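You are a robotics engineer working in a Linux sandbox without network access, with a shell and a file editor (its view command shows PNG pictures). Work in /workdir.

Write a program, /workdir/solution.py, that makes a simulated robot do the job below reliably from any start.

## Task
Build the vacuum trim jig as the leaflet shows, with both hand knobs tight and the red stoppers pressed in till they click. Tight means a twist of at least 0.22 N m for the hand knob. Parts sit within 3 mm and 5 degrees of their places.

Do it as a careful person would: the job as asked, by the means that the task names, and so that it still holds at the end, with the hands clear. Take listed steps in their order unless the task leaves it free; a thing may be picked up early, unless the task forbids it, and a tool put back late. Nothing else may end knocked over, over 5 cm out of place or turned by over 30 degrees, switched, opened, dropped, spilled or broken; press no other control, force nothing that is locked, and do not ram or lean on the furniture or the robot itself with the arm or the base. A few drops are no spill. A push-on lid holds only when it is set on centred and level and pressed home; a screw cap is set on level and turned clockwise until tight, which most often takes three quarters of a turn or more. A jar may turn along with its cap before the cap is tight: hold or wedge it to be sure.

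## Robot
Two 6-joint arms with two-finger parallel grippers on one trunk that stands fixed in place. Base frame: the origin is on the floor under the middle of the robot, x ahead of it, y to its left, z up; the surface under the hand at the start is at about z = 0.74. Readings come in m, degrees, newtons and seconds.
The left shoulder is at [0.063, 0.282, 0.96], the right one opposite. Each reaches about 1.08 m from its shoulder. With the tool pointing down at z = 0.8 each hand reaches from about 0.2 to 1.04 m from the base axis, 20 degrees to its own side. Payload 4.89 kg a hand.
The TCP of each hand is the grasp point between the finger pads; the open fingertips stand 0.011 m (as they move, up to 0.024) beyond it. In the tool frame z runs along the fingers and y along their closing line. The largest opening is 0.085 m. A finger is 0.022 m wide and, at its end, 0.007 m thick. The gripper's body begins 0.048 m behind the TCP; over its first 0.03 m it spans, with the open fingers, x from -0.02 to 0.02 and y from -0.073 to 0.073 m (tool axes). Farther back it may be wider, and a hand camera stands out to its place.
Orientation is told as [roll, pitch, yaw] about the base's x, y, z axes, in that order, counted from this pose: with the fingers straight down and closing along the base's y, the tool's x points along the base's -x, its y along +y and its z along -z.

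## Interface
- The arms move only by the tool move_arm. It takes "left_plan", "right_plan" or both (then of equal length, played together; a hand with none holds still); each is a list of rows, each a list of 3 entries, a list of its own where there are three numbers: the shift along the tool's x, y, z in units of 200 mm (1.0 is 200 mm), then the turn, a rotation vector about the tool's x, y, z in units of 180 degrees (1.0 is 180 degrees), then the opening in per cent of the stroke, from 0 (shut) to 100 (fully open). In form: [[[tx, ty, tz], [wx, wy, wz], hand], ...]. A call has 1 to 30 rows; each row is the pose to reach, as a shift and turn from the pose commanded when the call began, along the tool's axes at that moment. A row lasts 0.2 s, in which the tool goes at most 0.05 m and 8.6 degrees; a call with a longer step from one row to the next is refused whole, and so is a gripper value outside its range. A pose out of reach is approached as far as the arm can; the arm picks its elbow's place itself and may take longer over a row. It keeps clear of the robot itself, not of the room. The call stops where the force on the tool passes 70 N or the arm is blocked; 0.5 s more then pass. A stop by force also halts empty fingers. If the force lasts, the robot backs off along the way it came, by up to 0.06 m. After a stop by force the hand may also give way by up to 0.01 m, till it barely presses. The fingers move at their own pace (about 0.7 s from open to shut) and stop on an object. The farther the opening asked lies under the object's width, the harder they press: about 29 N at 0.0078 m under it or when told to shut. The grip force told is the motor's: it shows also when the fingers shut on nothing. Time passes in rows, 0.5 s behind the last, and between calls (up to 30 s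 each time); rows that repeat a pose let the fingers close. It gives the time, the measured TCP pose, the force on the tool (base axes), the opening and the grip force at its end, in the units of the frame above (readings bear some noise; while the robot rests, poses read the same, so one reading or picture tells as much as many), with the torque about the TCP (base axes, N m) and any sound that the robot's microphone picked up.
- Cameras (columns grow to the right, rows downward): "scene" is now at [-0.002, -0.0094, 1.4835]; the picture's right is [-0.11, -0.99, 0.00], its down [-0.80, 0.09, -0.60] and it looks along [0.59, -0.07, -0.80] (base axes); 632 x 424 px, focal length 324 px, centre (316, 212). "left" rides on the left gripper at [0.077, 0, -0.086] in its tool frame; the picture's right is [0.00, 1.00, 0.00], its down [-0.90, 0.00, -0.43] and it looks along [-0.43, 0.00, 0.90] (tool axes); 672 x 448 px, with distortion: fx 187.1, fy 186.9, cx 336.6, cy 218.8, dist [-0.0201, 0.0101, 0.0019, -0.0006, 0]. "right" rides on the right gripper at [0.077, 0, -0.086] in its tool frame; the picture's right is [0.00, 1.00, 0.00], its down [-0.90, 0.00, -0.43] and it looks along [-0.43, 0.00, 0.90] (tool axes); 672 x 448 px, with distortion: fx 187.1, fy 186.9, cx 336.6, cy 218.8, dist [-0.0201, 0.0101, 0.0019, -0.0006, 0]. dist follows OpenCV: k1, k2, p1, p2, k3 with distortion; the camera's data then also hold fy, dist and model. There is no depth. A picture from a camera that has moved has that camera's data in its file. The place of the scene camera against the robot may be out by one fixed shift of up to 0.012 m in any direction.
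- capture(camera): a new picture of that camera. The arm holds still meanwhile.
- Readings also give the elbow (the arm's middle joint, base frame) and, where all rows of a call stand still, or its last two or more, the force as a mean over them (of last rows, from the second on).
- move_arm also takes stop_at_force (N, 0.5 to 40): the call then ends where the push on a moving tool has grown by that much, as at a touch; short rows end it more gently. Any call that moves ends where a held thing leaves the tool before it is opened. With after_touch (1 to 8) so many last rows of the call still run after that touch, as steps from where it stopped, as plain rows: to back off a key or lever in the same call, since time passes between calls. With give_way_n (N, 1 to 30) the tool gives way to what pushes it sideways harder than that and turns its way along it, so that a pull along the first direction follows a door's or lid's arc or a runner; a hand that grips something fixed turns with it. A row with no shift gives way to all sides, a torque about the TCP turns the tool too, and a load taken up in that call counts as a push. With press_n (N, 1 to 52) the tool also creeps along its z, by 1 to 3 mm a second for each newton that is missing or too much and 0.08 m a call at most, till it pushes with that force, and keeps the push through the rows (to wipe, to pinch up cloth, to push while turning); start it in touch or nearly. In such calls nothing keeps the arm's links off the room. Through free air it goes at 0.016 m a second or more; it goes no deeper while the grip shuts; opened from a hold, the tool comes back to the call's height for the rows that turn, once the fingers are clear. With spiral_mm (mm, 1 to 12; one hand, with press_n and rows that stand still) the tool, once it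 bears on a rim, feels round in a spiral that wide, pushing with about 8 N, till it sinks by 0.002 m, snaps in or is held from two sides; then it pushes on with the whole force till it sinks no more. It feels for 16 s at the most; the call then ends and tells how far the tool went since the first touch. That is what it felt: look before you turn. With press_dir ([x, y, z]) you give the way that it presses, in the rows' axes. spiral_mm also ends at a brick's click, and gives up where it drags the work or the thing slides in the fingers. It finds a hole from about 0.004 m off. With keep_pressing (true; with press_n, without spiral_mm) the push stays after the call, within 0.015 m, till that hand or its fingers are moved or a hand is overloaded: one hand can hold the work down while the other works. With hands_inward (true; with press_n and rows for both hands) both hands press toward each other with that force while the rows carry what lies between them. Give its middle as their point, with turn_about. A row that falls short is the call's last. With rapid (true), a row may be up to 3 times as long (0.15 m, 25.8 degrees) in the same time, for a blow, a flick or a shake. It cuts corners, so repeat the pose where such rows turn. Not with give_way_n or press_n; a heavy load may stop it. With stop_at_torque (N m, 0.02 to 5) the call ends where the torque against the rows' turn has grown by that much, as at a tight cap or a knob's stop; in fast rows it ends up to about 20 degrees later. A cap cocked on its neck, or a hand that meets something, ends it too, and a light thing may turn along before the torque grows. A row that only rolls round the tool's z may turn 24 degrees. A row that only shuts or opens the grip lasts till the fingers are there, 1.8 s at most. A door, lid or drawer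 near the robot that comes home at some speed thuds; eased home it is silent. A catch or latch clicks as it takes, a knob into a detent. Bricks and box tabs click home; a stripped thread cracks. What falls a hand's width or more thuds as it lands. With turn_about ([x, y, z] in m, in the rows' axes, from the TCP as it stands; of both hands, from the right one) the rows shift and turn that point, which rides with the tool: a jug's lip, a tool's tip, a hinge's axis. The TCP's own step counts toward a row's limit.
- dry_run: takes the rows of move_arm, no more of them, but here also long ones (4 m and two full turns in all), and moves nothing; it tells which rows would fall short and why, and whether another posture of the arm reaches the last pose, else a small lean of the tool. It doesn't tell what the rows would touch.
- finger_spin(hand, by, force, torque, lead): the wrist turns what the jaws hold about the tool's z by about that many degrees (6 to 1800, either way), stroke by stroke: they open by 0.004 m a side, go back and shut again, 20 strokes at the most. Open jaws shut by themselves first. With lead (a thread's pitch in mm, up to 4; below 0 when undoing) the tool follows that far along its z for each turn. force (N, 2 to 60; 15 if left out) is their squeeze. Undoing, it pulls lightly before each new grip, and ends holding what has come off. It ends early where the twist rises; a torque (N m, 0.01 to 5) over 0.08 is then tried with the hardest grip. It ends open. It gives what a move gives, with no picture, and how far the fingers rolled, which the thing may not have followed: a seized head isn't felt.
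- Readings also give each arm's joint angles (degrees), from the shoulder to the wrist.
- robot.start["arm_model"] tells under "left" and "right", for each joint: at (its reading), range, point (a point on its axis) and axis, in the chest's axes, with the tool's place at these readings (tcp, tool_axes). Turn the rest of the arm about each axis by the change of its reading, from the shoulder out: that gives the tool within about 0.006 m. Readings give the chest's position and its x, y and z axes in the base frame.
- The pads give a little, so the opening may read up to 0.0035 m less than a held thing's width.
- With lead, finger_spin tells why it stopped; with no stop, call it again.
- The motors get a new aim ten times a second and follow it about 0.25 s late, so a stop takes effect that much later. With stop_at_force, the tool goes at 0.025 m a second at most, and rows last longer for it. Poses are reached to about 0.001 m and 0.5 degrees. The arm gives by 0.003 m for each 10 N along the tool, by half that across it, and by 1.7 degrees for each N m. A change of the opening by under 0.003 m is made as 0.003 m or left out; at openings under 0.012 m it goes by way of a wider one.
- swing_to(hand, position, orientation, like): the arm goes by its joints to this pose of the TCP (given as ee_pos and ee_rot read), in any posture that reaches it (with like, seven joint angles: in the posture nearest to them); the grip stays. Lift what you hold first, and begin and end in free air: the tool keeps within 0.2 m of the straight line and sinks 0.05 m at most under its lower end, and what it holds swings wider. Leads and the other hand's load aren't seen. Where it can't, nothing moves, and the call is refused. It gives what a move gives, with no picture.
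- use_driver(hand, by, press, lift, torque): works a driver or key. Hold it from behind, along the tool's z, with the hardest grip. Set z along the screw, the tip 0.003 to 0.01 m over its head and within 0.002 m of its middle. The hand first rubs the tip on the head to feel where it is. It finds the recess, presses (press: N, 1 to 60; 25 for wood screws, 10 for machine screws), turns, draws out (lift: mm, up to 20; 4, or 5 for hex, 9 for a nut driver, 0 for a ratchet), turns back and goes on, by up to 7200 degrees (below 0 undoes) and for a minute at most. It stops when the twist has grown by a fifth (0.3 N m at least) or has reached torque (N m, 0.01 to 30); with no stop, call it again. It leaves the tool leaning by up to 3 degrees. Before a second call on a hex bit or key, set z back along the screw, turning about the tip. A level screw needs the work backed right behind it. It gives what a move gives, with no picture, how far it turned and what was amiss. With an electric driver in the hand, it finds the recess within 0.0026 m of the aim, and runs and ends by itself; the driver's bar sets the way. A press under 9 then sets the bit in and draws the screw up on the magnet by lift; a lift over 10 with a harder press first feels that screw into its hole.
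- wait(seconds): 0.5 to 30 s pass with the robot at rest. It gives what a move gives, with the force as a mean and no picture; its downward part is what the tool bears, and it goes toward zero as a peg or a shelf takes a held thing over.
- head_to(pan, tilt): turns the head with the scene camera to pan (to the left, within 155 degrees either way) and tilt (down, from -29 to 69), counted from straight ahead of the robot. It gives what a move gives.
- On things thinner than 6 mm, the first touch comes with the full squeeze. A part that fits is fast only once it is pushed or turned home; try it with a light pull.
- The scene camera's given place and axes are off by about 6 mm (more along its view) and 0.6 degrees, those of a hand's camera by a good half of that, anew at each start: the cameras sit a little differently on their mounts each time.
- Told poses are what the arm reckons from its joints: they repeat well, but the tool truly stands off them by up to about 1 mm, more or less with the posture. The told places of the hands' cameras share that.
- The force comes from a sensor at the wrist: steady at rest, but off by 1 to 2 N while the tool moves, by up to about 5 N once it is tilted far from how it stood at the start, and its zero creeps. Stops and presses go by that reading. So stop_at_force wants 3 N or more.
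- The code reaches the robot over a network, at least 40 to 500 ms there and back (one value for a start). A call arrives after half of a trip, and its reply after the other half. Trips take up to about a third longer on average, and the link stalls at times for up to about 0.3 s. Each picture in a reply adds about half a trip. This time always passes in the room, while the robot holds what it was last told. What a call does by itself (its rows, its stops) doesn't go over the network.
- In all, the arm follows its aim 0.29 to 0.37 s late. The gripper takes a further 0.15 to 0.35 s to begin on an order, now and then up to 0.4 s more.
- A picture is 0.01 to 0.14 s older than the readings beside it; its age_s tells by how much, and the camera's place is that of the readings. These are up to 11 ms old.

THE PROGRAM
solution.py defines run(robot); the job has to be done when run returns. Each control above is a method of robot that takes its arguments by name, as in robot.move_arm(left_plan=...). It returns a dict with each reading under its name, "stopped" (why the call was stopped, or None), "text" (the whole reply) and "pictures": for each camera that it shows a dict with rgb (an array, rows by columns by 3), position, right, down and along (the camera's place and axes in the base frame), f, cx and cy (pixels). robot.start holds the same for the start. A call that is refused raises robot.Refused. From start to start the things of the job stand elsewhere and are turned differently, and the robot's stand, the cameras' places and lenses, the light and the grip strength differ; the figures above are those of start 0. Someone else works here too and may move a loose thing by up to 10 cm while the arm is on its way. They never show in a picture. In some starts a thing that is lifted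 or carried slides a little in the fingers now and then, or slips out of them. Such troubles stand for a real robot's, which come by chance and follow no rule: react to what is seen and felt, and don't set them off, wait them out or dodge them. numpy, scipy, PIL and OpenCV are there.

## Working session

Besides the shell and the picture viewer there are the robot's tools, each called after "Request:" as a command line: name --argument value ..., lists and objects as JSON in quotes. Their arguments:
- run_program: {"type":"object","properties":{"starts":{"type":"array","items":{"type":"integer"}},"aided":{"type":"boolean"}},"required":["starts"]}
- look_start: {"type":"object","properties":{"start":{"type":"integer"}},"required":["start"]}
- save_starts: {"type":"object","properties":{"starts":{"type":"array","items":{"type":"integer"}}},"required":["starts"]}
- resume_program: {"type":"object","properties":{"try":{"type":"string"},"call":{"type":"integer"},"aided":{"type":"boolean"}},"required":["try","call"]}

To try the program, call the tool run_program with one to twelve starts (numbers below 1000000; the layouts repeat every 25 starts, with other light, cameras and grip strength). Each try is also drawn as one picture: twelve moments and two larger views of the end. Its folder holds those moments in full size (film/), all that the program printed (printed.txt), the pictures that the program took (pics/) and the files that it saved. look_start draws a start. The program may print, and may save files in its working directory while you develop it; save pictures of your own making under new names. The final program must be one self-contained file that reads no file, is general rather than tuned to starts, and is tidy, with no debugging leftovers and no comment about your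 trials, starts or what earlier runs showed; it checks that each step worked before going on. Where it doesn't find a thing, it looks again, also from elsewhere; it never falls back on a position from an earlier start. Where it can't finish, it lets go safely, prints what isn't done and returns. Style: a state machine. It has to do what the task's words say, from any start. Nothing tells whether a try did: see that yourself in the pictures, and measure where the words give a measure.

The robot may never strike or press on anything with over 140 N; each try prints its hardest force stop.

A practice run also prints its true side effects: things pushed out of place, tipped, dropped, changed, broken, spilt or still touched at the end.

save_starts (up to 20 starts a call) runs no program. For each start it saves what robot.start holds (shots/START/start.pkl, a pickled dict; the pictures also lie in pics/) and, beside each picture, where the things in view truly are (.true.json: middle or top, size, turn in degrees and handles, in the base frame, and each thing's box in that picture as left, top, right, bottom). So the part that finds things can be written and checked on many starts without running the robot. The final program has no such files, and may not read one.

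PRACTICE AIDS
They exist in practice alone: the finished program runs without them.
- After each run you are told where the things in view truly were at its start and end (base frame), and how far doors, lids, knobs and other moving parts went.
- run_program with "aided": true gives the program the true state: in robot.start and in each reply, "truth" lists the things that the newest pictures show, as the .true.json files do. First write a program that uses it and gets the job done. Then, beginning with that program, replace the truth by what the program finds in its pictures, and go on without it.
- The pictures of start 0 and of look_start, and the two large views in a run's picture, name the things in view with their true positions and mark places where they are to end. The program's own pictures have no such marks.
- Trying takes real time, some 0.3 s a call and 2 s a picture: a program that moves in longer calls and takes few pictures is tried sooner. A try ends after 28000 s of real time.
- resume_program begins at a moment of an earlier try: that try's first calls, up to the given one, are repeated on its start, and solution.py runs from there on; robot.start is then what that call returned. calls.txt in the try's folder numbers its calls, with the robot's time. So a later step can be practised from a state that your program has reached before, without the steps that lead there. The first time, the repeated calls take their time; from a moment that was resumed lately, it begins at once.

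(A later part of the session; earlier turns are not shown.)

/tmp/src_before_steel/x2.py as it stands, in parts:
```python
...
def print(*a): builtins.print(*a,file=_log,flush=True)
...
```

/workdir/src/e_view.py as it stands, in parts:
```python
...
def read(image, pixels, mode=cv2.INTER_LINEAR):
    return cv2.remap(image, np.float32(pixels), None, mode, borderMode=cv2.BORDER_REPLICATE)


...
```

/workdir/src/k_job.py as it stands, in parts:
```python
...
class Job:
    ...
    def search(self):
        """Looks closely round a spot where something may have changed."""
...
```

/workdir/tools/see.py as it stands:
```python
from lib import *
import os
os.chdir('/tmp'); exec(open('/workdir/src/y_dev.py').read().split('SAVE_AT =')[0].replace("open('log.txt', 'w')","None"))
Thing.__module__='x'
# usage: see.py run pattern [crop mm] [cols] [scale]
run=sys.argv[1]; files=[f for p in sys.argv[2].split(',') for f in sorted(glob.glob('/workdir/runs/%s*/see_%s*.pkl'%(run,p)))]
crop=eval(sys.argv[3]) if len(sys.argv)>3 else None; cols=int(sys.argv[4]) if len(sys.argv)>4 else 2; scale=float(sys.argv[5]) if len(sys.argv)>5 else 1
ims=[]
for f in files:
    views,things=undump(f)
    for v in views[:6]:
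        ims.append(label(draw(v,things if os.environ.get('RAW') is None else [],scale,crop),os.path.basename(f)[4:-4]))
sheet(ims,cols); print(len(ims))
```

View /workdir/view/a.png

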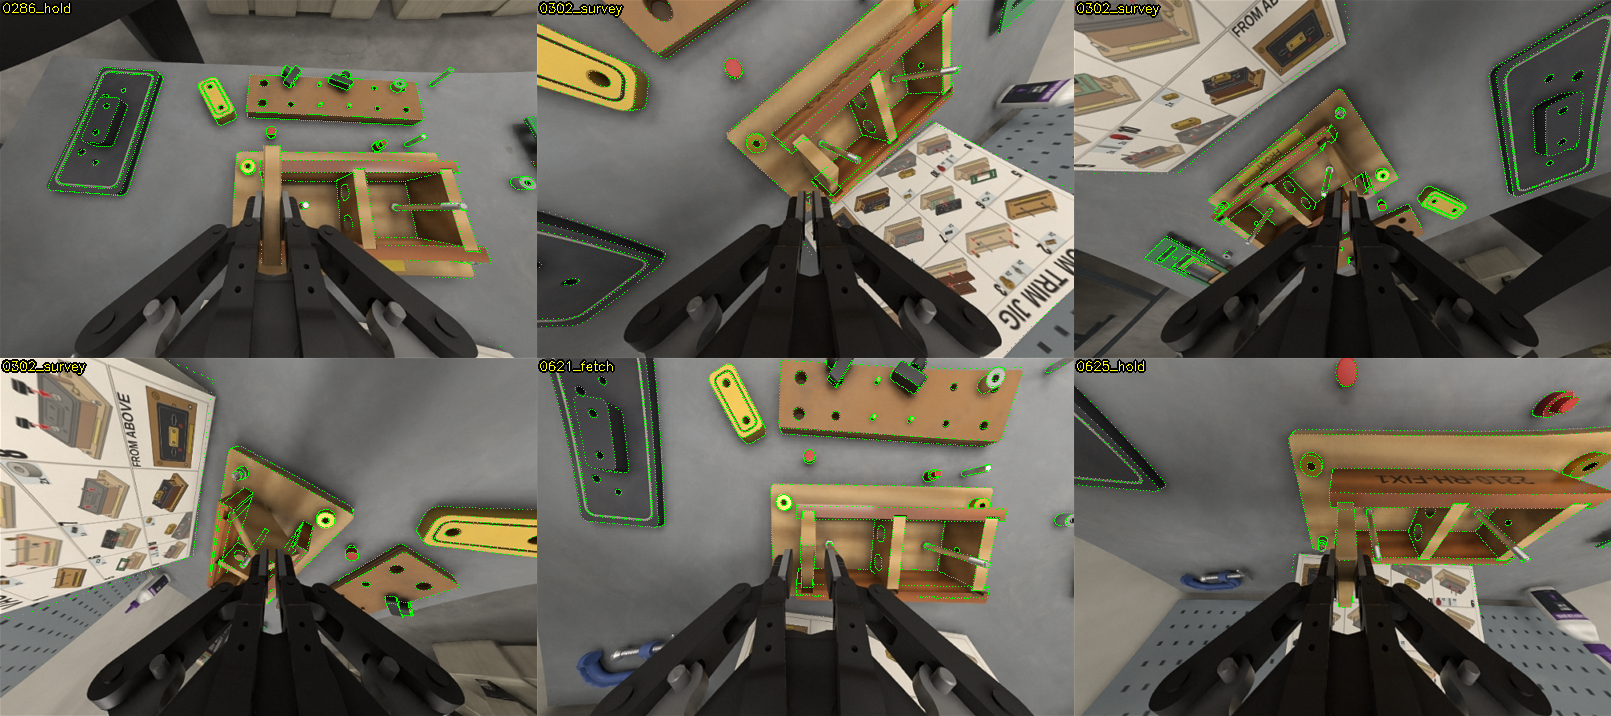

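```bash
cd /workdir/tools; export OMP_NUM_THREADS=1 OPENBLAS_NUM_THREADS=1; python see.py 040_start103 0633,0638,0640,0642,0692 None 3 0.8; cp ../view/a.png ../view/b.png; RAW=1 python see.py 040_start103 0633,0638,0640,0642,0692 None 3 0.8
```

```text
   0.0 began Sat Dec 26 18:33:39 2026
5
   0.0 began Sat Dec 26 18:33:39 2026
5
```

View /workdir/view/b.png

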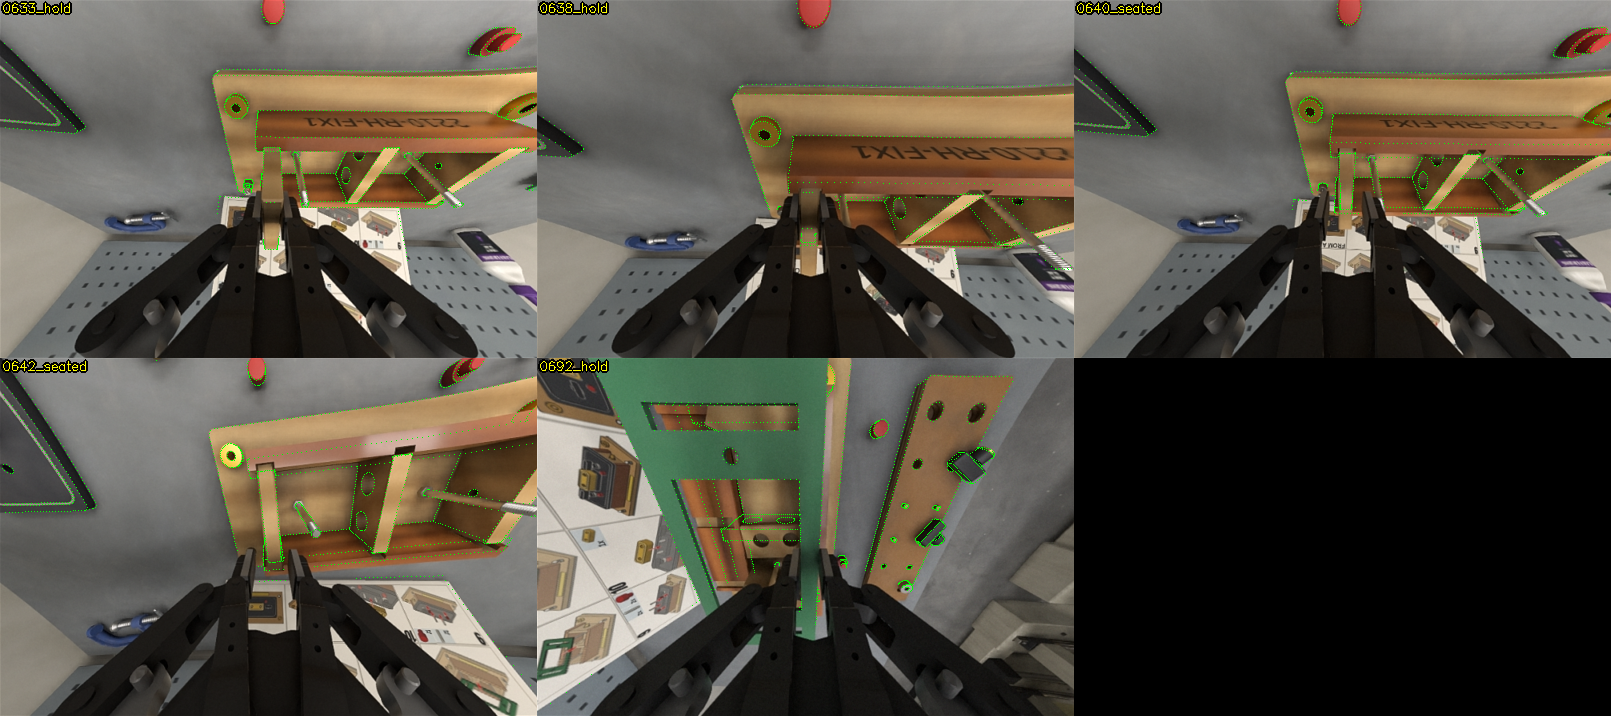

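```bash
cd /workdir; cat > /tmp/ent.py <<'E'
import glob,re
for f in sorted(glob.glob('runs/0[34]*/log.txt')):
    L=open(f).read().split('\n'); kind=None
    for i,l in enumerate(L):
        m=re.search(r'== insert call \d+ real \d+ cpu \d+ mem \d+ (.*)',l)
        if m:
            kind=m.group(1); blk=[]
            for x in L[i+1:i+14]:
                if '==' in x: nxt=x.split()[2]; break
                blk.append(x)
            plays=[x for x in blk if 'play' in x]
            ent=[x for x in blk if 'entered' in x]; hs=[x.split()[-1] for x in blk if ' height' in x]
            hold=[x for x in blk if ' hold ' in x]
            if not plays or not ent: continue
            z=re.findall(r'\[([^\]]*)\]',ent[0])
            if 'FORCE' in plays[0] or (len(plays)>1 and 'FORCE' in plays[1] and kind not in('ball','bushing','dowel','stopper','ring')) or nxt=='withdraw':
                print(f[5:17].ljust(13),kind.ljust(10),'F1' if 'FORCE' in plays[0] else '  ','F2' if len(plays)>1 and 'FORCE' in plays[1] else '  ','z',z[0].split()[-1],'h',hs,nxt,hold[0].split('hold')[1] if hold else '')
E
python /tmp/ent.py | sort -k2,3 | cut -c1-150
```

```text
036_start115  ball          F2 z 10.07 h ['16.4'] withdraw  [-18.67   0.    -2.17] [  0.02 -24.46  -0.  ] edges 0.20 colour 0.35
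036_start115  ball          F2 z 10.77 h ['12.1'] withdraw  [ 2.84 -0.01 -0.99] [ 0.03 -0.39 -0.  ] edges 0.22 colour 0.41
036_start106  ball       F1    z 13.59 h [] withdraw 
036_start106  ball       F1    z 13.62 h [] withdraw 
036_start106  ball       F1    z 13.74 h [] withdraw 
036_start106  ball       F1    z 13.77 h [] withdraw 
036_start106  ball       F1    z 13.86 h [] withdraw 
036_start106  ball       F1 F2 z 12.2 h ['11.8'] release  [-0.05 -0.03  0.16] [ 0.05  0.26 -0.  ] edges 0.41 colour 0.32
036_start109  ball       F1    z 11.85 h ['3.9'] release  [ 0.12 -0.01  0.02] [0.02 0.05 0.  ] edges 0.65 colour 0.48
036_start115  ball       F1    z 16.03 h [] withdraw 
036_start115  ball       F1    z 16.31 h [] withdraw 
036_start115  ball       F1    z 18.45 h [] withdraw 
036_start115  ball       F1    z 22.39 h [] withdraw 
036_start115  ball       F1 F2 z 12.38 h ['17.6'] withdraw  [-7.27  0.   -3.83] [  0.   -14.69   0.  ] edges 0.30 colour 0.62
040_start100  ball       F1    z 11.63 h ['3.8'] release  [-0.03  0.01  0.18] [-0.01 -0.86 -0.  ]
040_start100  ball       F1    z 11.92 h ['9.6'] release  [0. 0. 0.] [0. 0. 0.]
040_start103  ball       F1    z 12.57 h ['6.6'] release  [0. 0. 0.] [0. 0. 0.]
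040_start103  ball       F1 F2 z 12.19 h ['12.3'] withdraw  [0. 0. 0.] [0. 0. 0.]
040_start103  ball       F1 F2 z 12.3 h ['12.6'] withdraw  [ 0.  0. -0.] [0. 0. 0.]
040_start103  ball       F1 F2 z 12.72 h ['12.7'] withdraw  [0. 0. 0.] [0. 0. 0.]
040_start116  ball       F1    z 15.27 h [] withdraw 
040_start116  ball       F1    z 15.9 h [] withdraw 
036_start106  bushing    F1    z 13.07 h ['4.1'] release  [ 0.15  0.02 -0.01] [0.01 0.29 0.  ] edges 0.84 colour 0.97
036_start109  crown         F2 z 18.55 h ['19.4'] release  [-0.01  0.01  0.01] [0.01 0.01 0.01] edges 0.92 colour 0.98
036_start109  dowel      F1    z 10.88 h ['-1.8'] release  [1.68 0.   3.  ] [0.01 8.68 0.  ] edges 0.30 colour 0.17
036_start109  dowel      F1    z 10.99 h [] withdraw 
040_start114  dowel      F1    z 11.5 h [] withdraw 
040_start114  dowel      F1    z 12.32 h [] withdraw 
040_start114  dowel      F1    z 12.32 h [] withdraw 
040_start114  dowel      F1    z 12.44 h [] withdraw 
040_start114  dowel      F1    z 12.55 h [] withdraw 
039_start0/l  hose wall     F2 z 50.95 h ['2.6'] release  [0. 0. 0.] [0. 0. 0.]
039_start14/  hose wall     F2 z 51.22 h ['51.2'] release  [-0.78  0.04  0.25] [-0.04 -1.1   0.04]
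039_start14/  hose wall  F1    z 53.83 h [] withdraw 
039_start14/  hose wall  F1    z 53.86 h [] withdraw 
039_start14/  hose wall  F1    z 53.89 h [] withdraw 
039_start14/  hose wall  F1    z 53.9 h [] withdraw 
039_start14/  hose wall  F1    z 53.98 h [] withdraw 
039_start14/  hose wall  F1    z 54.11 h [] withdraw 
039_start14/  hose wall  F1    z 54.11 h [] withdraw 
039_start14/  hose wall  F1    z 54.15 h [] withdraw 
039_start14/  hose wall  F1    z 54.48 h [] withdraw 
039_start14/  hose wall  F1    z 54.75 h [] withdraw 
039_start14/  hose wall  F1 F2 z 52.87 h ['55.2'] withdraw  [-3.45  0.05  0.99] [-0.11 -3.81 -0.04]
039_start14/  hose wall  F1 F2 z 53.15 h ['55.7'] withdraw  [-2.76  0.02  1.22] [-0.02 -3.98 -0.05]
039_start14/  hose wall  F1 F2 z 53.22 h ['54.5'] withdraw  [ 0.07  0.02 -0.02] [-0.03  0.08  0.01]
039_start14/  hose wall  F1 F2 z 53.48 h ['56.7'] withdraw  [-3.19  0.06  2.02] [-0.14 -5.37  0.05]
039_start14/  hose wall  F1 F2 z 53.51 h ['54.8'] withdraw  [ 0.    0.09 -0.02] [-0.09 -0.14 -0.02]
039_start14/  hose wall  F1 F2 z 53.55 h ['54.8'] withdraw  [ 0.07  0.09 -0.04] [-0.13  0.06 -0.02]
039_start14/  hose wall  F1 F2 z 53.69 h ['54.3'] withdraw  [-0.24 -0.01  0.16] [ 0.04 -0.13  0.03]
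039_start14/  hose wall  F1 F2 z 53.77 h ['54.4'] withdraw  [-0.07 -0.    0.03] [ 0.01 -0.16  0.02]
039_start14/  hose wall  F1 F2 z 53.79 h ['54.7'] withdraw  [-0.06  0.03  0.01] [-0.04 -0.24 -0.01]
039_start14/  hose wall  F1 F2 z 53.8 h ['54.6'] withdraw  [-0.08  0.02  0.06] [-0.01 -0.06  0.01]
039_start14/  hose wall  F1 F2 z 53.92 h ['54.6'] withdraw  [-0.46  0.02 -0.09] [ 0.04 -0.91 -0.04]
036_start106  long wall  F1    z 5.7 h ['2.4'] release  [0.15 0.09 0.12] [-0.07  0.12 -0.01] edges 0.72 colour 0.72
036_start106  long wall  F1    z 6.62 h [] withdraw 
036_start109  long wall     F2 z 4.99 h ['6.7'] withdraw  [-0.37  0.04  0.01] [-0.07 -0.64  0.11] edges 0.83 colour 0.99
036_start109  long wall  F1    z 5.82 h ['7.0'] withdraw  [-0.27 -0.07 -0.01] [ 0.06 -0.4   0.01] edges 0.84 colour 0.98
036_start109  long wall  F1    z 6.93 h [] withdraw 
036_start109  long wall  F1    z 7.08 h [] withdraw 
036_start109  long wall  F1 F2 z 5.34 h ['6.8'] withdraw  [-0.34 -0.11  0.01] [ 0.19 -0.67  0.01] edges 0.87 colour 0.98
036_start111  long wall  F1    z 7.51 h [] withdraw 
036_start111  long wall  F1    z 8.62 h [] withdraw 
038_start14/  long wall  F1    z 5.74 h ['7.0'] withdraw  [-0.68  0.03 -0.15] [-0.04 -1.05  0.15]
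039_start0/l  long wall        z 4.1 h ['7.9'] withdraw  [ 0.39 -0.01  0.13] [0.04 1.92 0.07]
039_start0/l  long wall        z 4.44 h ['7.6'] withdraw  [ 1.13 -0.01  0.03] [0.02 2.09 0.01]
039_start0/l  long wall        z 4.46 h ['7.7'] withdraw  [ 1.03  0.   -0.13] [0.   1.66 0.01]
039_start0/l  long wall  F1    z 10.02 h [] withdraw 
039_start0/l  long wall  F1    z 5.4 h ['8.3'] withdraw  [0.71 0.   0.07] [ 0.03  0.92 -0.04]
039_start0/l  long wall  F1    z 6.58 h [] withdraw 
039_start0/l  long wall  F1    z 6.61 h [] withdraw 
039_start0/l  long wall  F1    z 6.78 h [] withdraw 
039_start0/l  long wall  F1    z 6.87 h [] withdraw 
039_start0/l  long wall  F1    z 7.04 h [] withdraw 
039_start0/l  long wall  F1 F2 z 5.25 h ['8.3'] withdraw  [ 0.47 -0.01  0.01] [ 0.13  0.78 -0.  ]
039_start0/l  long wall  F1 F2 z 6.1 h ['8.2'] withdraw  [0.52 0.03 0.13] [-0.07  0.42 -0.  ]
039_start0/l  long wall  F1 F2 z 6.38 h ['7.8'] withdraw  [-0.72  0.    0.02] [-0.01  0.11  0.01]
039_start0/l  long wall  F1 F2 z 6.42 h ['7.4'] withdraw  [-0.48 -0.01 -0.1 ] [ 0.02  0.22 -0.02]
039_start0/l  long wall  F1 F2 z 6.56 h ['7.4'] withdraw  [-0.31 -0.   -0.15] [0.03 0.4  0.02]
039_start0/l  long wall  F1 F2 z 6.66 h ['7.3'] withdraw  [-0.06  0.01 -0.01] [-0.03  0.17 -0.  ]
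039_start0/l  long wall  F1 F2 z 6.69 h ['7.6'] withdraw  [ 0.12 -0.    0.03] [-0.02  0.28  0.01]
039_start14/  long wall  F1    z 6.81 h [] withdraw 
040_start100  long wall        z 4.26 h ['7.9'] withdraw  [ 0.86 -0.02 -0.18] [0.11 1.31 0.01]
040_start114  long wall        z 4.11 h ['7.4'] withdraw  [ 0.77 -0.   -0.01] [-0.    1.42 -0.03]
040_start114  long wall        z 4.18 h ['8.0'] withdraw  [ 0.97  0.07 -0.24] [-0.1   1.74 -0.05]
040_start114  long wall     F2 z 3.75 h ['8.6'] withdraw  [ 0.94  0.01 -0.15] [0.01 1.51 0.01]
040_start114  long wall  F1    z 3.92 h ['8.5'] withdraw  [ 0.97 -0.04 -0.23] [ 0.16  1.65 -0.02]
040_start114  long wall  F1    z 4.2 h ['8.3'] withdraw  [ 1.12 -0.   -0.17] [0.   1.35 0.  ]
040_start114  long wall  F1    z 5.04 h ['7.8'] withdraw  [ 1.03 -0.01 -0.17] [ 0.04  1.95 -0.01]
040_start114  long wall  F1    z 5.24 h ['8.3'] withdraw  [ 1.02  0.05 -0.07] [-0.04  1.68  0.02]
040_start114  long wall  F1    z 5.82 h ['7.0'] withdraw  [ 0.71 -0.01 -0.34] [0.04 1.35 0.08]
040_start114  long wall  F1 F2 z 6.6 h ['7.4'] withdraw  [ 1.34 -0.   -0.31] [ 0.01  1.74 -0.05]
040_start103  plain wall       z 53.65 h [] withdraw 
040_start103  plain wall F1 F2 z 53.25 h ['22.2'] release  [ 5.39  0.01 -0.97] [-0.01 18.62  0.  ]
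036_start109  ring       F1    z 19.5 h [] withdraw 
036_start106  stopper    F1    z 7.19 h ['3.1'] release  [-0.24 -0.    0.38] [-0.   -0.24 -0.  ] edges 0.53 colour 1.00
036_start106  stopper    F1 F2 z 7.69 h ['7.3'] withdraw  [-0.18 -0.    0.31] [-0.01  0.07 -0.  ] edges 0.44 colour 0.99
036_start106  stopper    F1 F2 z 7.9 h ['7.9'] withdraw  [-0.08 -0.    0.3 ] [-0.    0.09 -0.  ] edges 0.43 colour 0.99
036_start109  stopper    F1    z 7.1 h ['4.1'] release  [-0.72 -0.01  0.3 ] [ 0.   -1.07  0.  ] edges 0.57 colour 1.00
040_start100  stopper    F1    z 8.13 h [] withdraw 
040_start114  stopper    F1    z 8.34 h [] withdraw 
```

```bash
cd /workdir; grep -vE "==|play|route|settle|over |entered|home |held |hold |base seen|host|gripped|stroke|fetch " runs/040_start114/log.txt | cut -c1-170 | sed -n 25,230p
```

```text
 101.1 missing []
 139.9 inspect ball moved 2.2 0.0 tilt 0 ball 30/0.51 ball 20/0.30 dowel 29/0.41 ring 12/0.24
 139.9 plan ball left cost 1.1 tilts 0 0 w 0.016 seat [-153.  -66.   11.] drop 0.0
 160.8 SLID? 0.52 -> 0.52 (np.float64(0.00012771289529918897), np.float64(0.494876160098487))
 175.2 height 0.2
 177.8 SEATED ball [-0.28  0.07  0.16] [ 0.52 -0.06 -0.  ] level [-0.07  0.06  0.  ] edges 0.65 colour 0.79
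 185.3 inspect ball moved 0.3 0.0 tilt 0 ball 20/0.44 ball 20/0.42 dowel 14/0.23 knob 1/0.19 ring -15/0.17
 185.3 plan ball left cost 0.7 tilts 0 0 w 0.016 seat [153. -66.  11.] drop 0.003
 200.9 SLID? 0.44 -> 0.44 (np.float64(0.00030745441505050246), np.float64(0.04888849993871267))
 210.5 SLID? 0.44 -> 0.57 (np.float64(0.010169000065359276), np.float64(0.7037152742388086))
 210.5 height 3.2
 213.9 SEATED ball [-0.07 -0.36  0.1 ] [-0.02 -0.12 -0.  ] level [-0.04 -0.35 -0.  ] edges 0.61 colour 0.74
 221.3 inspect bushing moved 0.6 0.0 tilt 0 bushing 145/0.71
 221.3 plan bushing right cost 0.7 tilts 0 0 w 0.024 seat [153.   66.    9.5] drop 0.003
 249.5 height 3.5
 251.9 SEATED bushing [0.41 0.04 0.11] [0.03 0.09 0.  ] level [0.38 0.11 0.01] edges 0.82 colour 0.91
 266.3 inspect bushing moved 0.6 0.0 tilt 0 bushing 130/0.73
 266.3 plan bushing left cost 0.7 tilts 0 0 w 0.024 seat [-153.    66.     9.5] drop 0.003
 286.8 height 3.4
 289.4 SEATED bushing [0.06 0.11 0.44] [0.   0.05 0.  ] level [0.1  0.28 0.03] edges 0.87 colour 0.92
 289.4 plan long wall left cost 0.4 tilts 0 0 w 0.016 seat [  0. -52.  17.] drop 0.002
 311.8 height 5.5
 314.6 SEATED long wall [0.03 0.39 0.32] [0.08 0.03 0.03] level [0.02 0.41 0.13] edges 0.78 colour 0.98
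 314.6 plan long wall right cost 0.4 tilts 0 0 w 0.016 seat [ 0. 52. 17.] drop 0.002
 351.4 height 8.0
 351.4 RETRY long wall
 363.7 height 8.3
 363.7 RETRY long wall
 374.8 height 7.4
 374.8 RETRY long wall
 388.7 height 8.3
 388.7 RETRY long wall
 396.4 height 7.8
 396.4 RETRY long wall
 405.2 height 7.4
 405.2 RETRY long wall
 422.0 height 7.0
 422.0 RETRY long wall
 424.4 SETBACK 1 the long wall had to be put down too often
 433.6 aside long wall foot -0.1 [0.3 0.2 0.6]
 435.6 search [400.27  35.41  15.01]
 445.1 put down long wall (np.float64(0.0004225658779749563), np.float64(0.5879163171227038)) edges 0.69
 445.1 missing []
 445.1 plan long wall right cost 0.4 tilts 0 0 w 0.016 seat [ 0. 52. 17.] drop 0.002
 472.8 height 8.5
 472.8 RETRY long wall
 489.8 height 8.6
 489.8 RETRY long wall
 501.8 height 2.3
 504.1 SEATED long wall [0.25 0.45 0.04] [ 0.09 -0.02 -0.05] level [0.28 0.42 0.01] edges 0.80 colour 0.87
 504.1 plan hose wall right cost 0.9 tilts 10 10 w 0.015 seat [115.   0.  25.] drop 0.0
 531.7 height 0.9
 534.0 SEATED hose wall [ 0.46 -0.05 -0.65] [-0.06  0.38 -0.1 ] level [ 0.39  0.28 -0.02] edges 0.79 colour 0.98
 534.0 plan baffle right cost 0.3 tilts 0 0 w 0.015 seat [ 0.  0. 25.] drop 0.0
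 558.8 height 0.4
 561.2 SEATED baffle [-0.13 -1.   -0.1 ] [ 0.02  0.58 -0.13] level [-0.11 -0.34  0.  ] edges 0.91 colour 1.00
 561.2 plan plain wall right cost 0.9 tilts 10 10 w 0.015 seat [-115.    0.   25.] drop 0.0
 584.1 height 0.7
 586.5 SEATED plain wall [ 0.2  -0.34 -0.2 ] [ 0.05  0.06 -0.37] level [ 0.24 -0.31 -0.03] edges 0.88 colour 1.00
 586.5 plan gasket left cost 0.9 tilts 0 0 w 0.016 seat [ 0.  0. 80.] drop 0.004
 617.8 height 4.5
 620.2 SEATED gasket [ 0.64 -0.82 -0.13] [ 0.05  0.17 -0.09] level [ 0.65 -0.81 -0.05] edges 0.80 colour 0.97
 620.2 plan nest right cost 0.8 tilts 0 0 w 0.042 seat [ 0.  0. 84.] drop 0.0
 653.5 height 0.6
 653.5 shift [0. 0. 0.]
 656.1 SEATED nest [0.07 1.09 1.02] [0.03 0.05 0.03] level [-0.03  1.12  0.81] edges 0.79 colour 0.59
 663.6 inspect ring moved 0.8 0.0 tilt 0 ring 124/0.84
 663.6 plan ring right cost 1.3 tilts 0 0 w 0.022 seat [-80.   0.  96.] drop 0.0
 688.2 height 1.8
 691.0 SEATED ring [0.45 0.08 0.63] [ 0.09 -0.15 -0.  ] level [0.29 0.24 0.02] edges 0.88 colour 0.94
 698.8 inspect ring moved 0.8 0.0 tilt 0 ring 75/0.69
 698.8 plan ring left cost 1.4 tilts 0 0 w 0.022 seat [80.  0. 96.] drop 0.0
 726.5 height 0.7
 729.0 SEATED ring [0.37 0.54 0.8 ] [-0.08 -0.08  0.  ] level [0.5  0.78 0.06] edges 0.89 colour 0.83
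 742.5 inspect knob moved 1.3 4.2 tilt 87 knob 279/0.58 dowel 15/0.28 knob 281/0.59
 742.5 plan knob right cost 8.1 tilts 29 60 w 0.044 seat ASIDE 0 drop 0.0
 766.4 SETBACK 1 the knob had to be put down too often
 776.0 aside knob foot 2.2 [-2.6  3.3  5.3]
 791.6 inspect knob moved 1.1 1.2 tilt 83 knob 187/0.48 dowel 11/0.18 knob 187/0.48
 791.6 plan knob right cost 12.8 tilts 29 19 w 0.03 seat ASIDE 102 drop 0.0
 807.8 SETBACK 2 the knob had to be put down too often
 813.0 SLID? 0.56 -> 0.56 (np.float64(0.0012587493700038379), np.float64(1.4715518995673278))
 817.6 aside knob foot 0.6 [-1.4  1.1  3. ]
 829.1 inspect knob moved 0.1 0.3 tilt 102 knob 211/0.48 dowel 27/0.12 knob 211/0.48
 829.1 plan knob left cost 7.5 tilts 57 45 w 0.044 seat ASIDE 0 drop 0.0
 851.8 SETBACK 3 the knob had to be put down too often
 860.1 aside knob foot -0.7 [ 0.9 -1.6 -2.1]
 869.6 inspect knob moved 2.5 0.4 tilt 0 knob 174/0.59 dowel 21/0.12 knob 174/0.59
 869.6 plan knob left cost 0.9 tilts 0 0 w 0.012 seat [ 80.   0. 106.] drop 0.0
 895.6 touch [0.51 0.17 6.66]
 903.2 pull -5.4
 995.7 SEATED knob [0.46 0.93 0.86] [-0.1   0.29  0.37] level [0.14 0.56 0.02] edges 0.43 colour 1.00
1008.2 inspect knob moved 1.9 0.2 tilt 0 knob 113/0.54 dowel 12/0.11 knob 114/0.55
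1008.2 plan knob right cost 0.9 tilts 0 0 w 0.012 seat [-80.   0. 106.] drop 0.0
1033.7 touch [0.12 0.23 7.76]
1041.5 pull -7.5
1137.6 SEATED knob [0.71 0.68 0.57] [-0.03  0.08  0.08] level [0.64 0.71 0.05] edges 0.56 colour 1.00
1149.0 inspect dowel moved 1.3 175.6 tilt 90 dowel 50/0.34 dowel 49/0.34
1149.0 plan dowel right cost 12.6 tilts 0 0 w 0.01 seat ASIDE 90 drop 0.0
1178.7 SETBACK 1 the dowel had to be put down too often
1183.3 SLID? 0.58 -> 0.60 (np.float64(0.005432053531276132), np.float64(2.3518281826196414))
1187.5 aside dowel foot 0.0 [-0.7  0.6  1.2]
1195.4 inspect dowel moved 0.8 1.7 tilt 2 dowel 28/0.41 dowel 27/0.40
1195.4 plan dowel left cost 0.3 tilts 2 0 w 0.01 seat [ 28.   0. 100.] drop 0.0
1216.6 SLID? 0.56 -> 0.58 (np.float64(0.005574530645025409), np.float64(2.079609707330055))
1231.2 SLID? 0.52 -> 0.57 (np.float64(0.006990054157701851), np.float64(11.292785245060632))
1231.2 height 0.1
1234.9 SEATED dowel [-0.37  0.09 -0.13] [-0.06  0.02 -0.  ] level [-0.36  0.05 -0.01] edges 0.60 colour 0.79
1248.6 inspect dowel moved 2.4 173.4 tilt 83 dowel 63/0.37 dowel 87/0.38
1248.6 plan dowel left cost 5.7 tilts 23 60 w 0.01 seat [-28.   0. 100.] drop 0.003
1264.3 SLID? 0.34 -> 0.42 (np.float64(0.005709783302245012), np.float64(10.319930859985872))
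1272.5 RETRY dowel
1274.0 SLID? 0.36 -> 0.45 (np.float64(0.005512199998032768), np.float64(10.275119312081237))
1284.9 RETRY dowel
1286.4 SLID? 0.35 -> 0.51 (np.float64(0.003567989528946455), np.float64(0.13276262772072747))
1292.6 RETRY dowel
1294.2 SLID? 0.36 -> 0.51 (np.float64(0.003429467903822406), np.float64(0.14531001216547945))
1306.8 RETRY dowel
1308.4 SLID? 0.38 -> 0.51 (np.float64(0.0034301618383814955), np.float64(0.07819347789356965))
1308.4 UPSET the jig is not where it was
1308.4 SETBACK 1 the jig is not where it was
1313.5 SETBACK 2 the dowel had to be put down too often
1318.7 SLID? 0.42 -> 0.46 (np.float64(0.0034571265093145238), np.float64(0.032707761663718034))
1322.8 aside dowel foot 2.8 [-2.1  0.1  0.5]
1324.8 search [-23.62 -21.72 127.8 ]
1338.1 missing []
1351.7 inspect dowel moved 0.8 177.1 tilt 90 dowel 59/0.29 dowel 64/0.29
1351.7 plan dowel left cost 11.0 tilts 45 45 w 0.01 seat [-28.   0. 100.] drop 0.003
1384.5 SLID? 0.45 -> 0.48 (np.float64(0.005958191973721658), np.float64(0.8822671863127762))
1390.9 RETRY dowel
1392.4 SLID? 0.53 -> 0.62 (np.float64(0.0018068420490093176), np.float64(10.488187154433929))
1392.4 UPSET the jig is not where it was
1392.4 SETBACK 3 the jig is not where it was
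1397.5 SETBACK 4 the dowel had to be put down too often
1401.4 SLID? 0.46 -> 0.52 (np.float64(0.0014327229396925046), np.float64(9.874570005176688))
1405.6 aside dowel foot 0.3 [ 0.9 -0.9 -0.2]
1407.5 search [-40.82 -18.59 127.8 ]
1419.1 missing []
1427.1 inspect dowel moved 0.5 0.4 tilt 0 dowel 46/0.51 dowel 47/0.53
1427.1 plan dowel left cost 0.3 tilts 0 0 w 0.01 seat [-28.   0. 100.] drop 0.0
1441.6 SLID? 0.46 -> 0.46 (np.float64(0.00032083316540041214), np.float64(1.5771898160163793))
1452.8 SLID? 0.41 -> 0.73 (np.float64(0.006212408251347068), np.float64(10.595542590336168))
1452.8 height 1.2
1456.5 SEATED dowel [-0.81  0.14 -0.13] [-0.16  0.01 -0.  ] level [-0.82  0.07 -0.01] edges 0.78 colour 0.64
1463.8 inspect stopper moved 1.4 1.6 tilt 0 stopper 97/0.76
1463.8 plan stopper right cost 0.9 tilts 0 0 w 0.018000000000000002 seat [ 62. -32.  87.] drop 0.003
1485.8 SLID? 0.40 -> 0.43 (np.float64(0.006004114654128748), np.float64(1.3712454850768143))
1492.7 RETRY stopper
1494.2 SLID? 0.35 -> 0.36 (np.float64(0.005830274676944729), np.float64(1.9939765536513763))
1501.8 SLID? 0.37 -> 0.45 (np.float64(0.0072408163268070916), np.float64(24.15071169232321))
1501.8 height 3.1
1505.5 SEATED stopper [-0.19  0.88  0.48] [0.03 0.03 0.  ] level [-0.19  0.84  0.04] edges 0.76 colour 1.00
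1511.5 press height -1.7 [-1.3  1.2  1.8] tilt 0
1519.1 inspect stopper moved 0.4 0.0 tilt 0 stopper 81/0.65
1519.1 plan stopper right cost 0.9 tilts 0 0 w 0.018000000000000002 seat [-62. -32.  87.] drop 0.003
1533.4 SLID? 0.42 -> 0.45 (np.float64(0.005930433186137568), np.float64(2.3619862110479852))
1543.0 SLID? 0.52 -> 0.67 (np.float64(0.013703316955871223), np.float64(22.340064053445925))
1543.0 height -5.4
1546.5 SEATED stopper [-0.18  0.58  0.66] [ 0.01  0.03 -0.  ] level [-0.24  0.59  0.04] edges 0.78 colour 1.00
1552.6 press height -2.0 [-7.2 -4.6 30.4] tilt 0
1553.9 plan crown right cost 0.9 tilts 0 0 w 0.042 seat [  0.   0. 112.] drop 0.0
1572.6 height 1.3
1575.2 SEATED crown [0.68 0.87 0.89] [-0.01 -0.14  0.04] level [0.5  0.82 0.31] edges 0.93 colour 0.99
```

```bash
cd /workdir; awk '$1+0>=325 && $1+0<=505' runs/040_start114/log.txt | grep -E "hold |over |entered|home|base seen|SEATED|fetch " | cut -c1-170; sed -n 1,164p src/c_parts.py | grep -n -i -A12 "base\|long wall" | head -90
```

```text
 334.4 hold [-1.34 -0.11 -0.68] [0.4  0.18 0.15]
 334.4 base seen [ 0.1  -0.85  0.41] [ 0.01 -0.01 -0.26] length 355 edges 0.67
 348.3 over part off [0.07 0.13 9.98] [-0.    0.18 -0.09] F [-0.6  1.8 -0.8] T [-0.25 -0.08  0.  ]
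 350.3 entered part off [ 0.58 -0.17  4.18] [-0.1   0.28 -0.19] F [-1.   3.7  2.4] T [-0.38 -0.15  0.02]
 351.4 home part off [1.07 0.04 3.68] [-0.1   0.08 -0.09] F [-2.1  5.3  5.8] T [-0.45 -0.15  0.02]
 351.4 hold [ 0.97  0.07 -0.24] [-0.1   1.74 -0.05]
 353.8 hold [-0.03 -0.   -0.03] [-0.01 -0.06  0.01]
 353.8 base seen [ 0.27 -0.11  0.43] [ 0.01 -0.01 -0.01] length 351 edges 0.64
 360.2 over part off [ 0.17  0.08 10.45] [0.   0.07 0.06] F [-1.   0.7  0. ] T [-0.1  -0.15  0.01]
 362.3 entered part off [ 0.68 -0.01  5.24] [0.   0.17 0.06] F [-0.7  1.5 -0.2] T [-0.23 -0.16 -0.02]
 363.7 home part off [1.08 0.19 3.94] [0.   0.27 0.06] F [-1.8  4.7  3.6] T [-0.37 -0.11 -0.02]
 363.7 hold [ 1.02  0.05 -0.07] [-0.04  1.68  0.02]
 366.3 hold [-0.08  0.04 -0.1 ] [-0.06 -0.09  0.04]
 366.3 base seen [-0.27 -0.04  0.35] [ 0.01 -0.01  0.01] length 349 edges 0.68
 371.1 over part off [ 0.71  0.14 10.11] [ 0.01 -0.23 -0.01] F [-0.4  1.1 -0.5] T [-0.17 -0.06  0.  ]
 373.1 entered part off [0.42 0.03 6.6 ] [ 0.    0.17 -0.11] F [-0.5  1.5 -0.6] T [-0.22 -0.05  0.  ]
 374.8 home part off [1.61 0.34 3.61] [-0.09 -0.23 -0.01] F [-0.3  4.7  0.9] T [-0.26 -0.15 -0.02]
 374.8 hold [ 1.34 -0.   -0.31] [ 0.01  1.74 -0.05]
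 377.1 hold [-0.28  0.   -0.06] [-0.02 -0.09  0.  ]
 377.1 base seen [0.11 0.02 0.48] [ 0.01 -0.01 -0.01] length 344 edges 0.63
 384.9 over part off [-0.59  0.26 10.31] [0.01 0.22 0.05] F [-0.9  1.  -0.5] T [-0.16 -0.13 -0.01]
 387.4 entered part off [-0.58  0.16  4.2 ] [0.01 0.62 0.05] F [-1.4  1.2  2.7] T [-0.45 -0.13  0.01]
 388.7 home part off [-0.49 -0.04  4.2 ] [-0.09  0.42 -0.06] F [-2.5  1.7  7.8] T [-0.49 -0.11 -0.01]
 388.7 hold [ 1.12 -0.   -0.17] [0.   1.35 0.  ]
 391.1 hold [-0.02  0.   -0.09] [-0.03 -0.17  0.02]
 391.1 base seen [-0.13 -0.03  0.38] [ 0.01 -0.01  0.  ] length 338 edges 0.65
 392.8 over part off [-0.01  0.73 10.64] [-0.06 -0.41  0.01] F [-1.4  1.9  0. ] T [-0.29 -0.22 -0.01]
 395.1 entered part off [0.69 0.23 5.04] [-0.06 -0.41  0.01] F [-0.1  3.7 -0.5] T [-0.13 -0.1  -0.01]
 396.4 home part off [0.6  0.23 4.33] [-0.06 -0.21  0.01] F [-2.   4.6  6.3] T [-0.28 -0.09 -0.02]
 396.4 hold [ 1.03 -0.01 -0.17] [ 0.04  1.95 -0.01]
 398.8 hold [-0.03  0.   -0.  ] [-0.02 -0.06  0.03]
 398.8 base seen [-0.05 -0.29  0.32] [ 0.01 -0.02  0.01] length 332 edges 0.67
 402.1 over part off [-0.22 -0.77 10.32] [-0.08  0.08 -0.01] F [-0.6  0.9  0.3] T [-0.16 -0.09 -0.01]
 404.0 entered part off [ 0.59 -0.97  4.11] [-0.08  0.38 -0.01] F [-1.6  3.8  2.3] T [-0.4  -0.22 -0.02]
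 405.2 home part off [ 0.68 -0.96  3.91] [-0.18  0.28 -0.02] F [-2.2  4.   7. ] T [-0.32 -0.15 -0.03]
 405.2 hold [ 0.77 -0.   -0.01] [-0.    1.42 -0.03]
 407.6 hold [-0.19 -0.    0.13] [ 0.01  0.07 -0.01]
 407.6 base seen [0.42 0.25 0.51] [ 0.01 -0.01  0.  ] length 330 edges 0.60
 418.6 over part off [ 0.49  0.48 10.22] [-0.09  0.17  0.02] F [-0.2  1.4  0.7] T [-0.25 -0.04  0.  ]
 420.6 entered part off [0.98 0.28 5.82] [-0.09  0.07  0.02] F [0.1 3.7 0.8] T [-0.18 -0.06  0.  ]
 422.0 home part off [1.49 0.28 3.41] [-0.09  0.27  0.02] F [-0.8  5.7  3.8] T [-0.35 -0.1  -0.03]
 422.0 hold [ 0.71 -0.01 -0.34] [0.04 1.35 0.08]
 430.0 hold [ 0.07 -0.    0.04] [ 0.01  0.11 -0.04]
 445.1 == fetch call 240 real 749 cpu 83 mem 647 long wall
 448.8 fetch long wall moved 1.0 0.1 edges 0.85 colour 0.91 len 168
 460.0 hold [-0.59  0.11  0.06] [0.   0.51 0.2 ]
 460.0 base seen [ 0.7  -0.88  0.32] [ 0.01 -0.02 -0.11] length 352 edges 0.69
 469.4 over part off [-0.45 -0.64  9.83] [0.1  0.21 0.  ] F [-0.7  0.9 -0.8] T [-0.14 -0.11 -0.01]
 471.7 entered part off [ 0.45 -0.44  3.92] [0.1  0.31 0.  ] F [-1.2  1.2  1. ] T [-0.08 -0.17  0.05]
 472.8 home part off [ 0.45 -0.44  3.92] [0.1  0.31 0.  ] F [-2.1  3.5  4.8] T [-0.15 -0.17  0.01]
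 472.8 hold [ 0.97 -0.04 -0.23] [ 0.16  1.65 -0.02]
 475.2 hold [ 0.06 -0.01  0.1 ] [-0.    0.1  -0.01]
 475.2 base seen [ 0.21 -0.01  0.53] [ 0.01 -0.02  0.03] length 351 edges 0.60
 486.2 over part off [-0.35  0.7  10.57] [-0.07  0.17  0.01] F [-0.6  0.8 -0.6] T [-0.13 -0.08  0.  ]
 488.1 entered part off [-0.53  0.6   3.75] [-0.07  0.67  0.01] F [-0.1  2.4  2.4] T [-0.42 -0.04 -0.02]
 489.8 home part off [-0.54  0.5   3.66] [-0.07  0.57  0.01] F [0.2 1.9 0.8] T [-0.14 -0.08  0.09]
 489.8 hold [ 0.94  0.01 -0.15] [0.01 1.51 0.01]
 492.1 hold [ 0.04  0.02 -0.06] [-0.03  0.15  0.02]
 492.1 base seen [-0.05 -0.09  0.35] [ 0.   -0.01  0.  ] length 348 edges 0.67
 498.7 over part off [ 0.56 -0.35 10.41] [-0.14 -0.38 -0.12] F [-1.   0.6  0. ] T [-0.1  -0.12  0.  ]
 500.6 entered part off [ 1.06 -0.45  2.71] [-0.14 -0.38 -0.12] F [-0.3  1.2 -0.6] T [-0.19 -0.05  0.02]
 501.8 home part off [ 0.76 -0.45  1.21] [-0.14 -0.28 -0.12] F [-0.3  1.8  0.2] T [-0.28 -0.05  0.02]
 501.8 hold [-0.04  0.02 -0.04] [-0.   -0.05 -0.05]
 504.1 base seen [ 0.07 -0.06  0.52] [ 0.   -0.02  0.02] length 373 edges 0.69
 504.1 SEATED long wall [0.25 0.45 0.04] [ 0.09 -0.02 -0.05] level [0.28 0.42 0.01] edges 0.80 colour 0.87
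 504.1 == fetch call 278 real 851 cpu 83 mem 647 hose wall
5:def base_shape():
6-    shape = Shape(4.0)
7-    shape.block(350, 190, 3, 25, 'wood', corner=6)
8-    shape.paint(rounded(160.3, 20), 25, 'yellow', (0, -79))
9-    shape.prints.append(np.c_[rounded(76, 18) + (0, -79), np.full(5, 25)] * MM)
10-    for side in (-1, 1):
11-        shape.paint(rounded(261.2, 17), 25, None, (0, 52 * side))
12-        shape.paint(circle(16.5), 25, None, (153 * side, 66))
13-        shape.paint(circle(8.5), 25, None, (153 * side, -66))
14-        shape.rod(7.7, 30, 112.5, None, (80 * side, 0))
15-    return shape
16-
17-
--
157:SHAPES = {'base': base_shape(), 'rack': rack_shape(), 'rest': rest_shape(), 'leaflet': leaflet_shape(),
158:          'backdrop': backdrop_shape(), 'long wall': long_wall_shape(),
159-          'plain wall': cross_wall_shape(), 'baffle': cross_wall_shape(holes=True),
160-          'hose wall': cross_wall_shape(nipple=True), 'gasket': gasket_shape(), 'nest': nest_shape(),
161-          'crown': crown_shape(), 'ball': ball_shape(), 'knob': knob_shape(),
162-          'bushing': turned_shape('brass', [(15.6, 15.5), (24, 24)], bore=9.3),
163-          'stopper': turned_shape('red', [(10.6, 9), (17.6, 21)]),
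164-          'ring': turned_shape('steel', [(22, 10)], bore=8.6), 'dowel': turned_shape('steel', [(9.2, 34)])}
```

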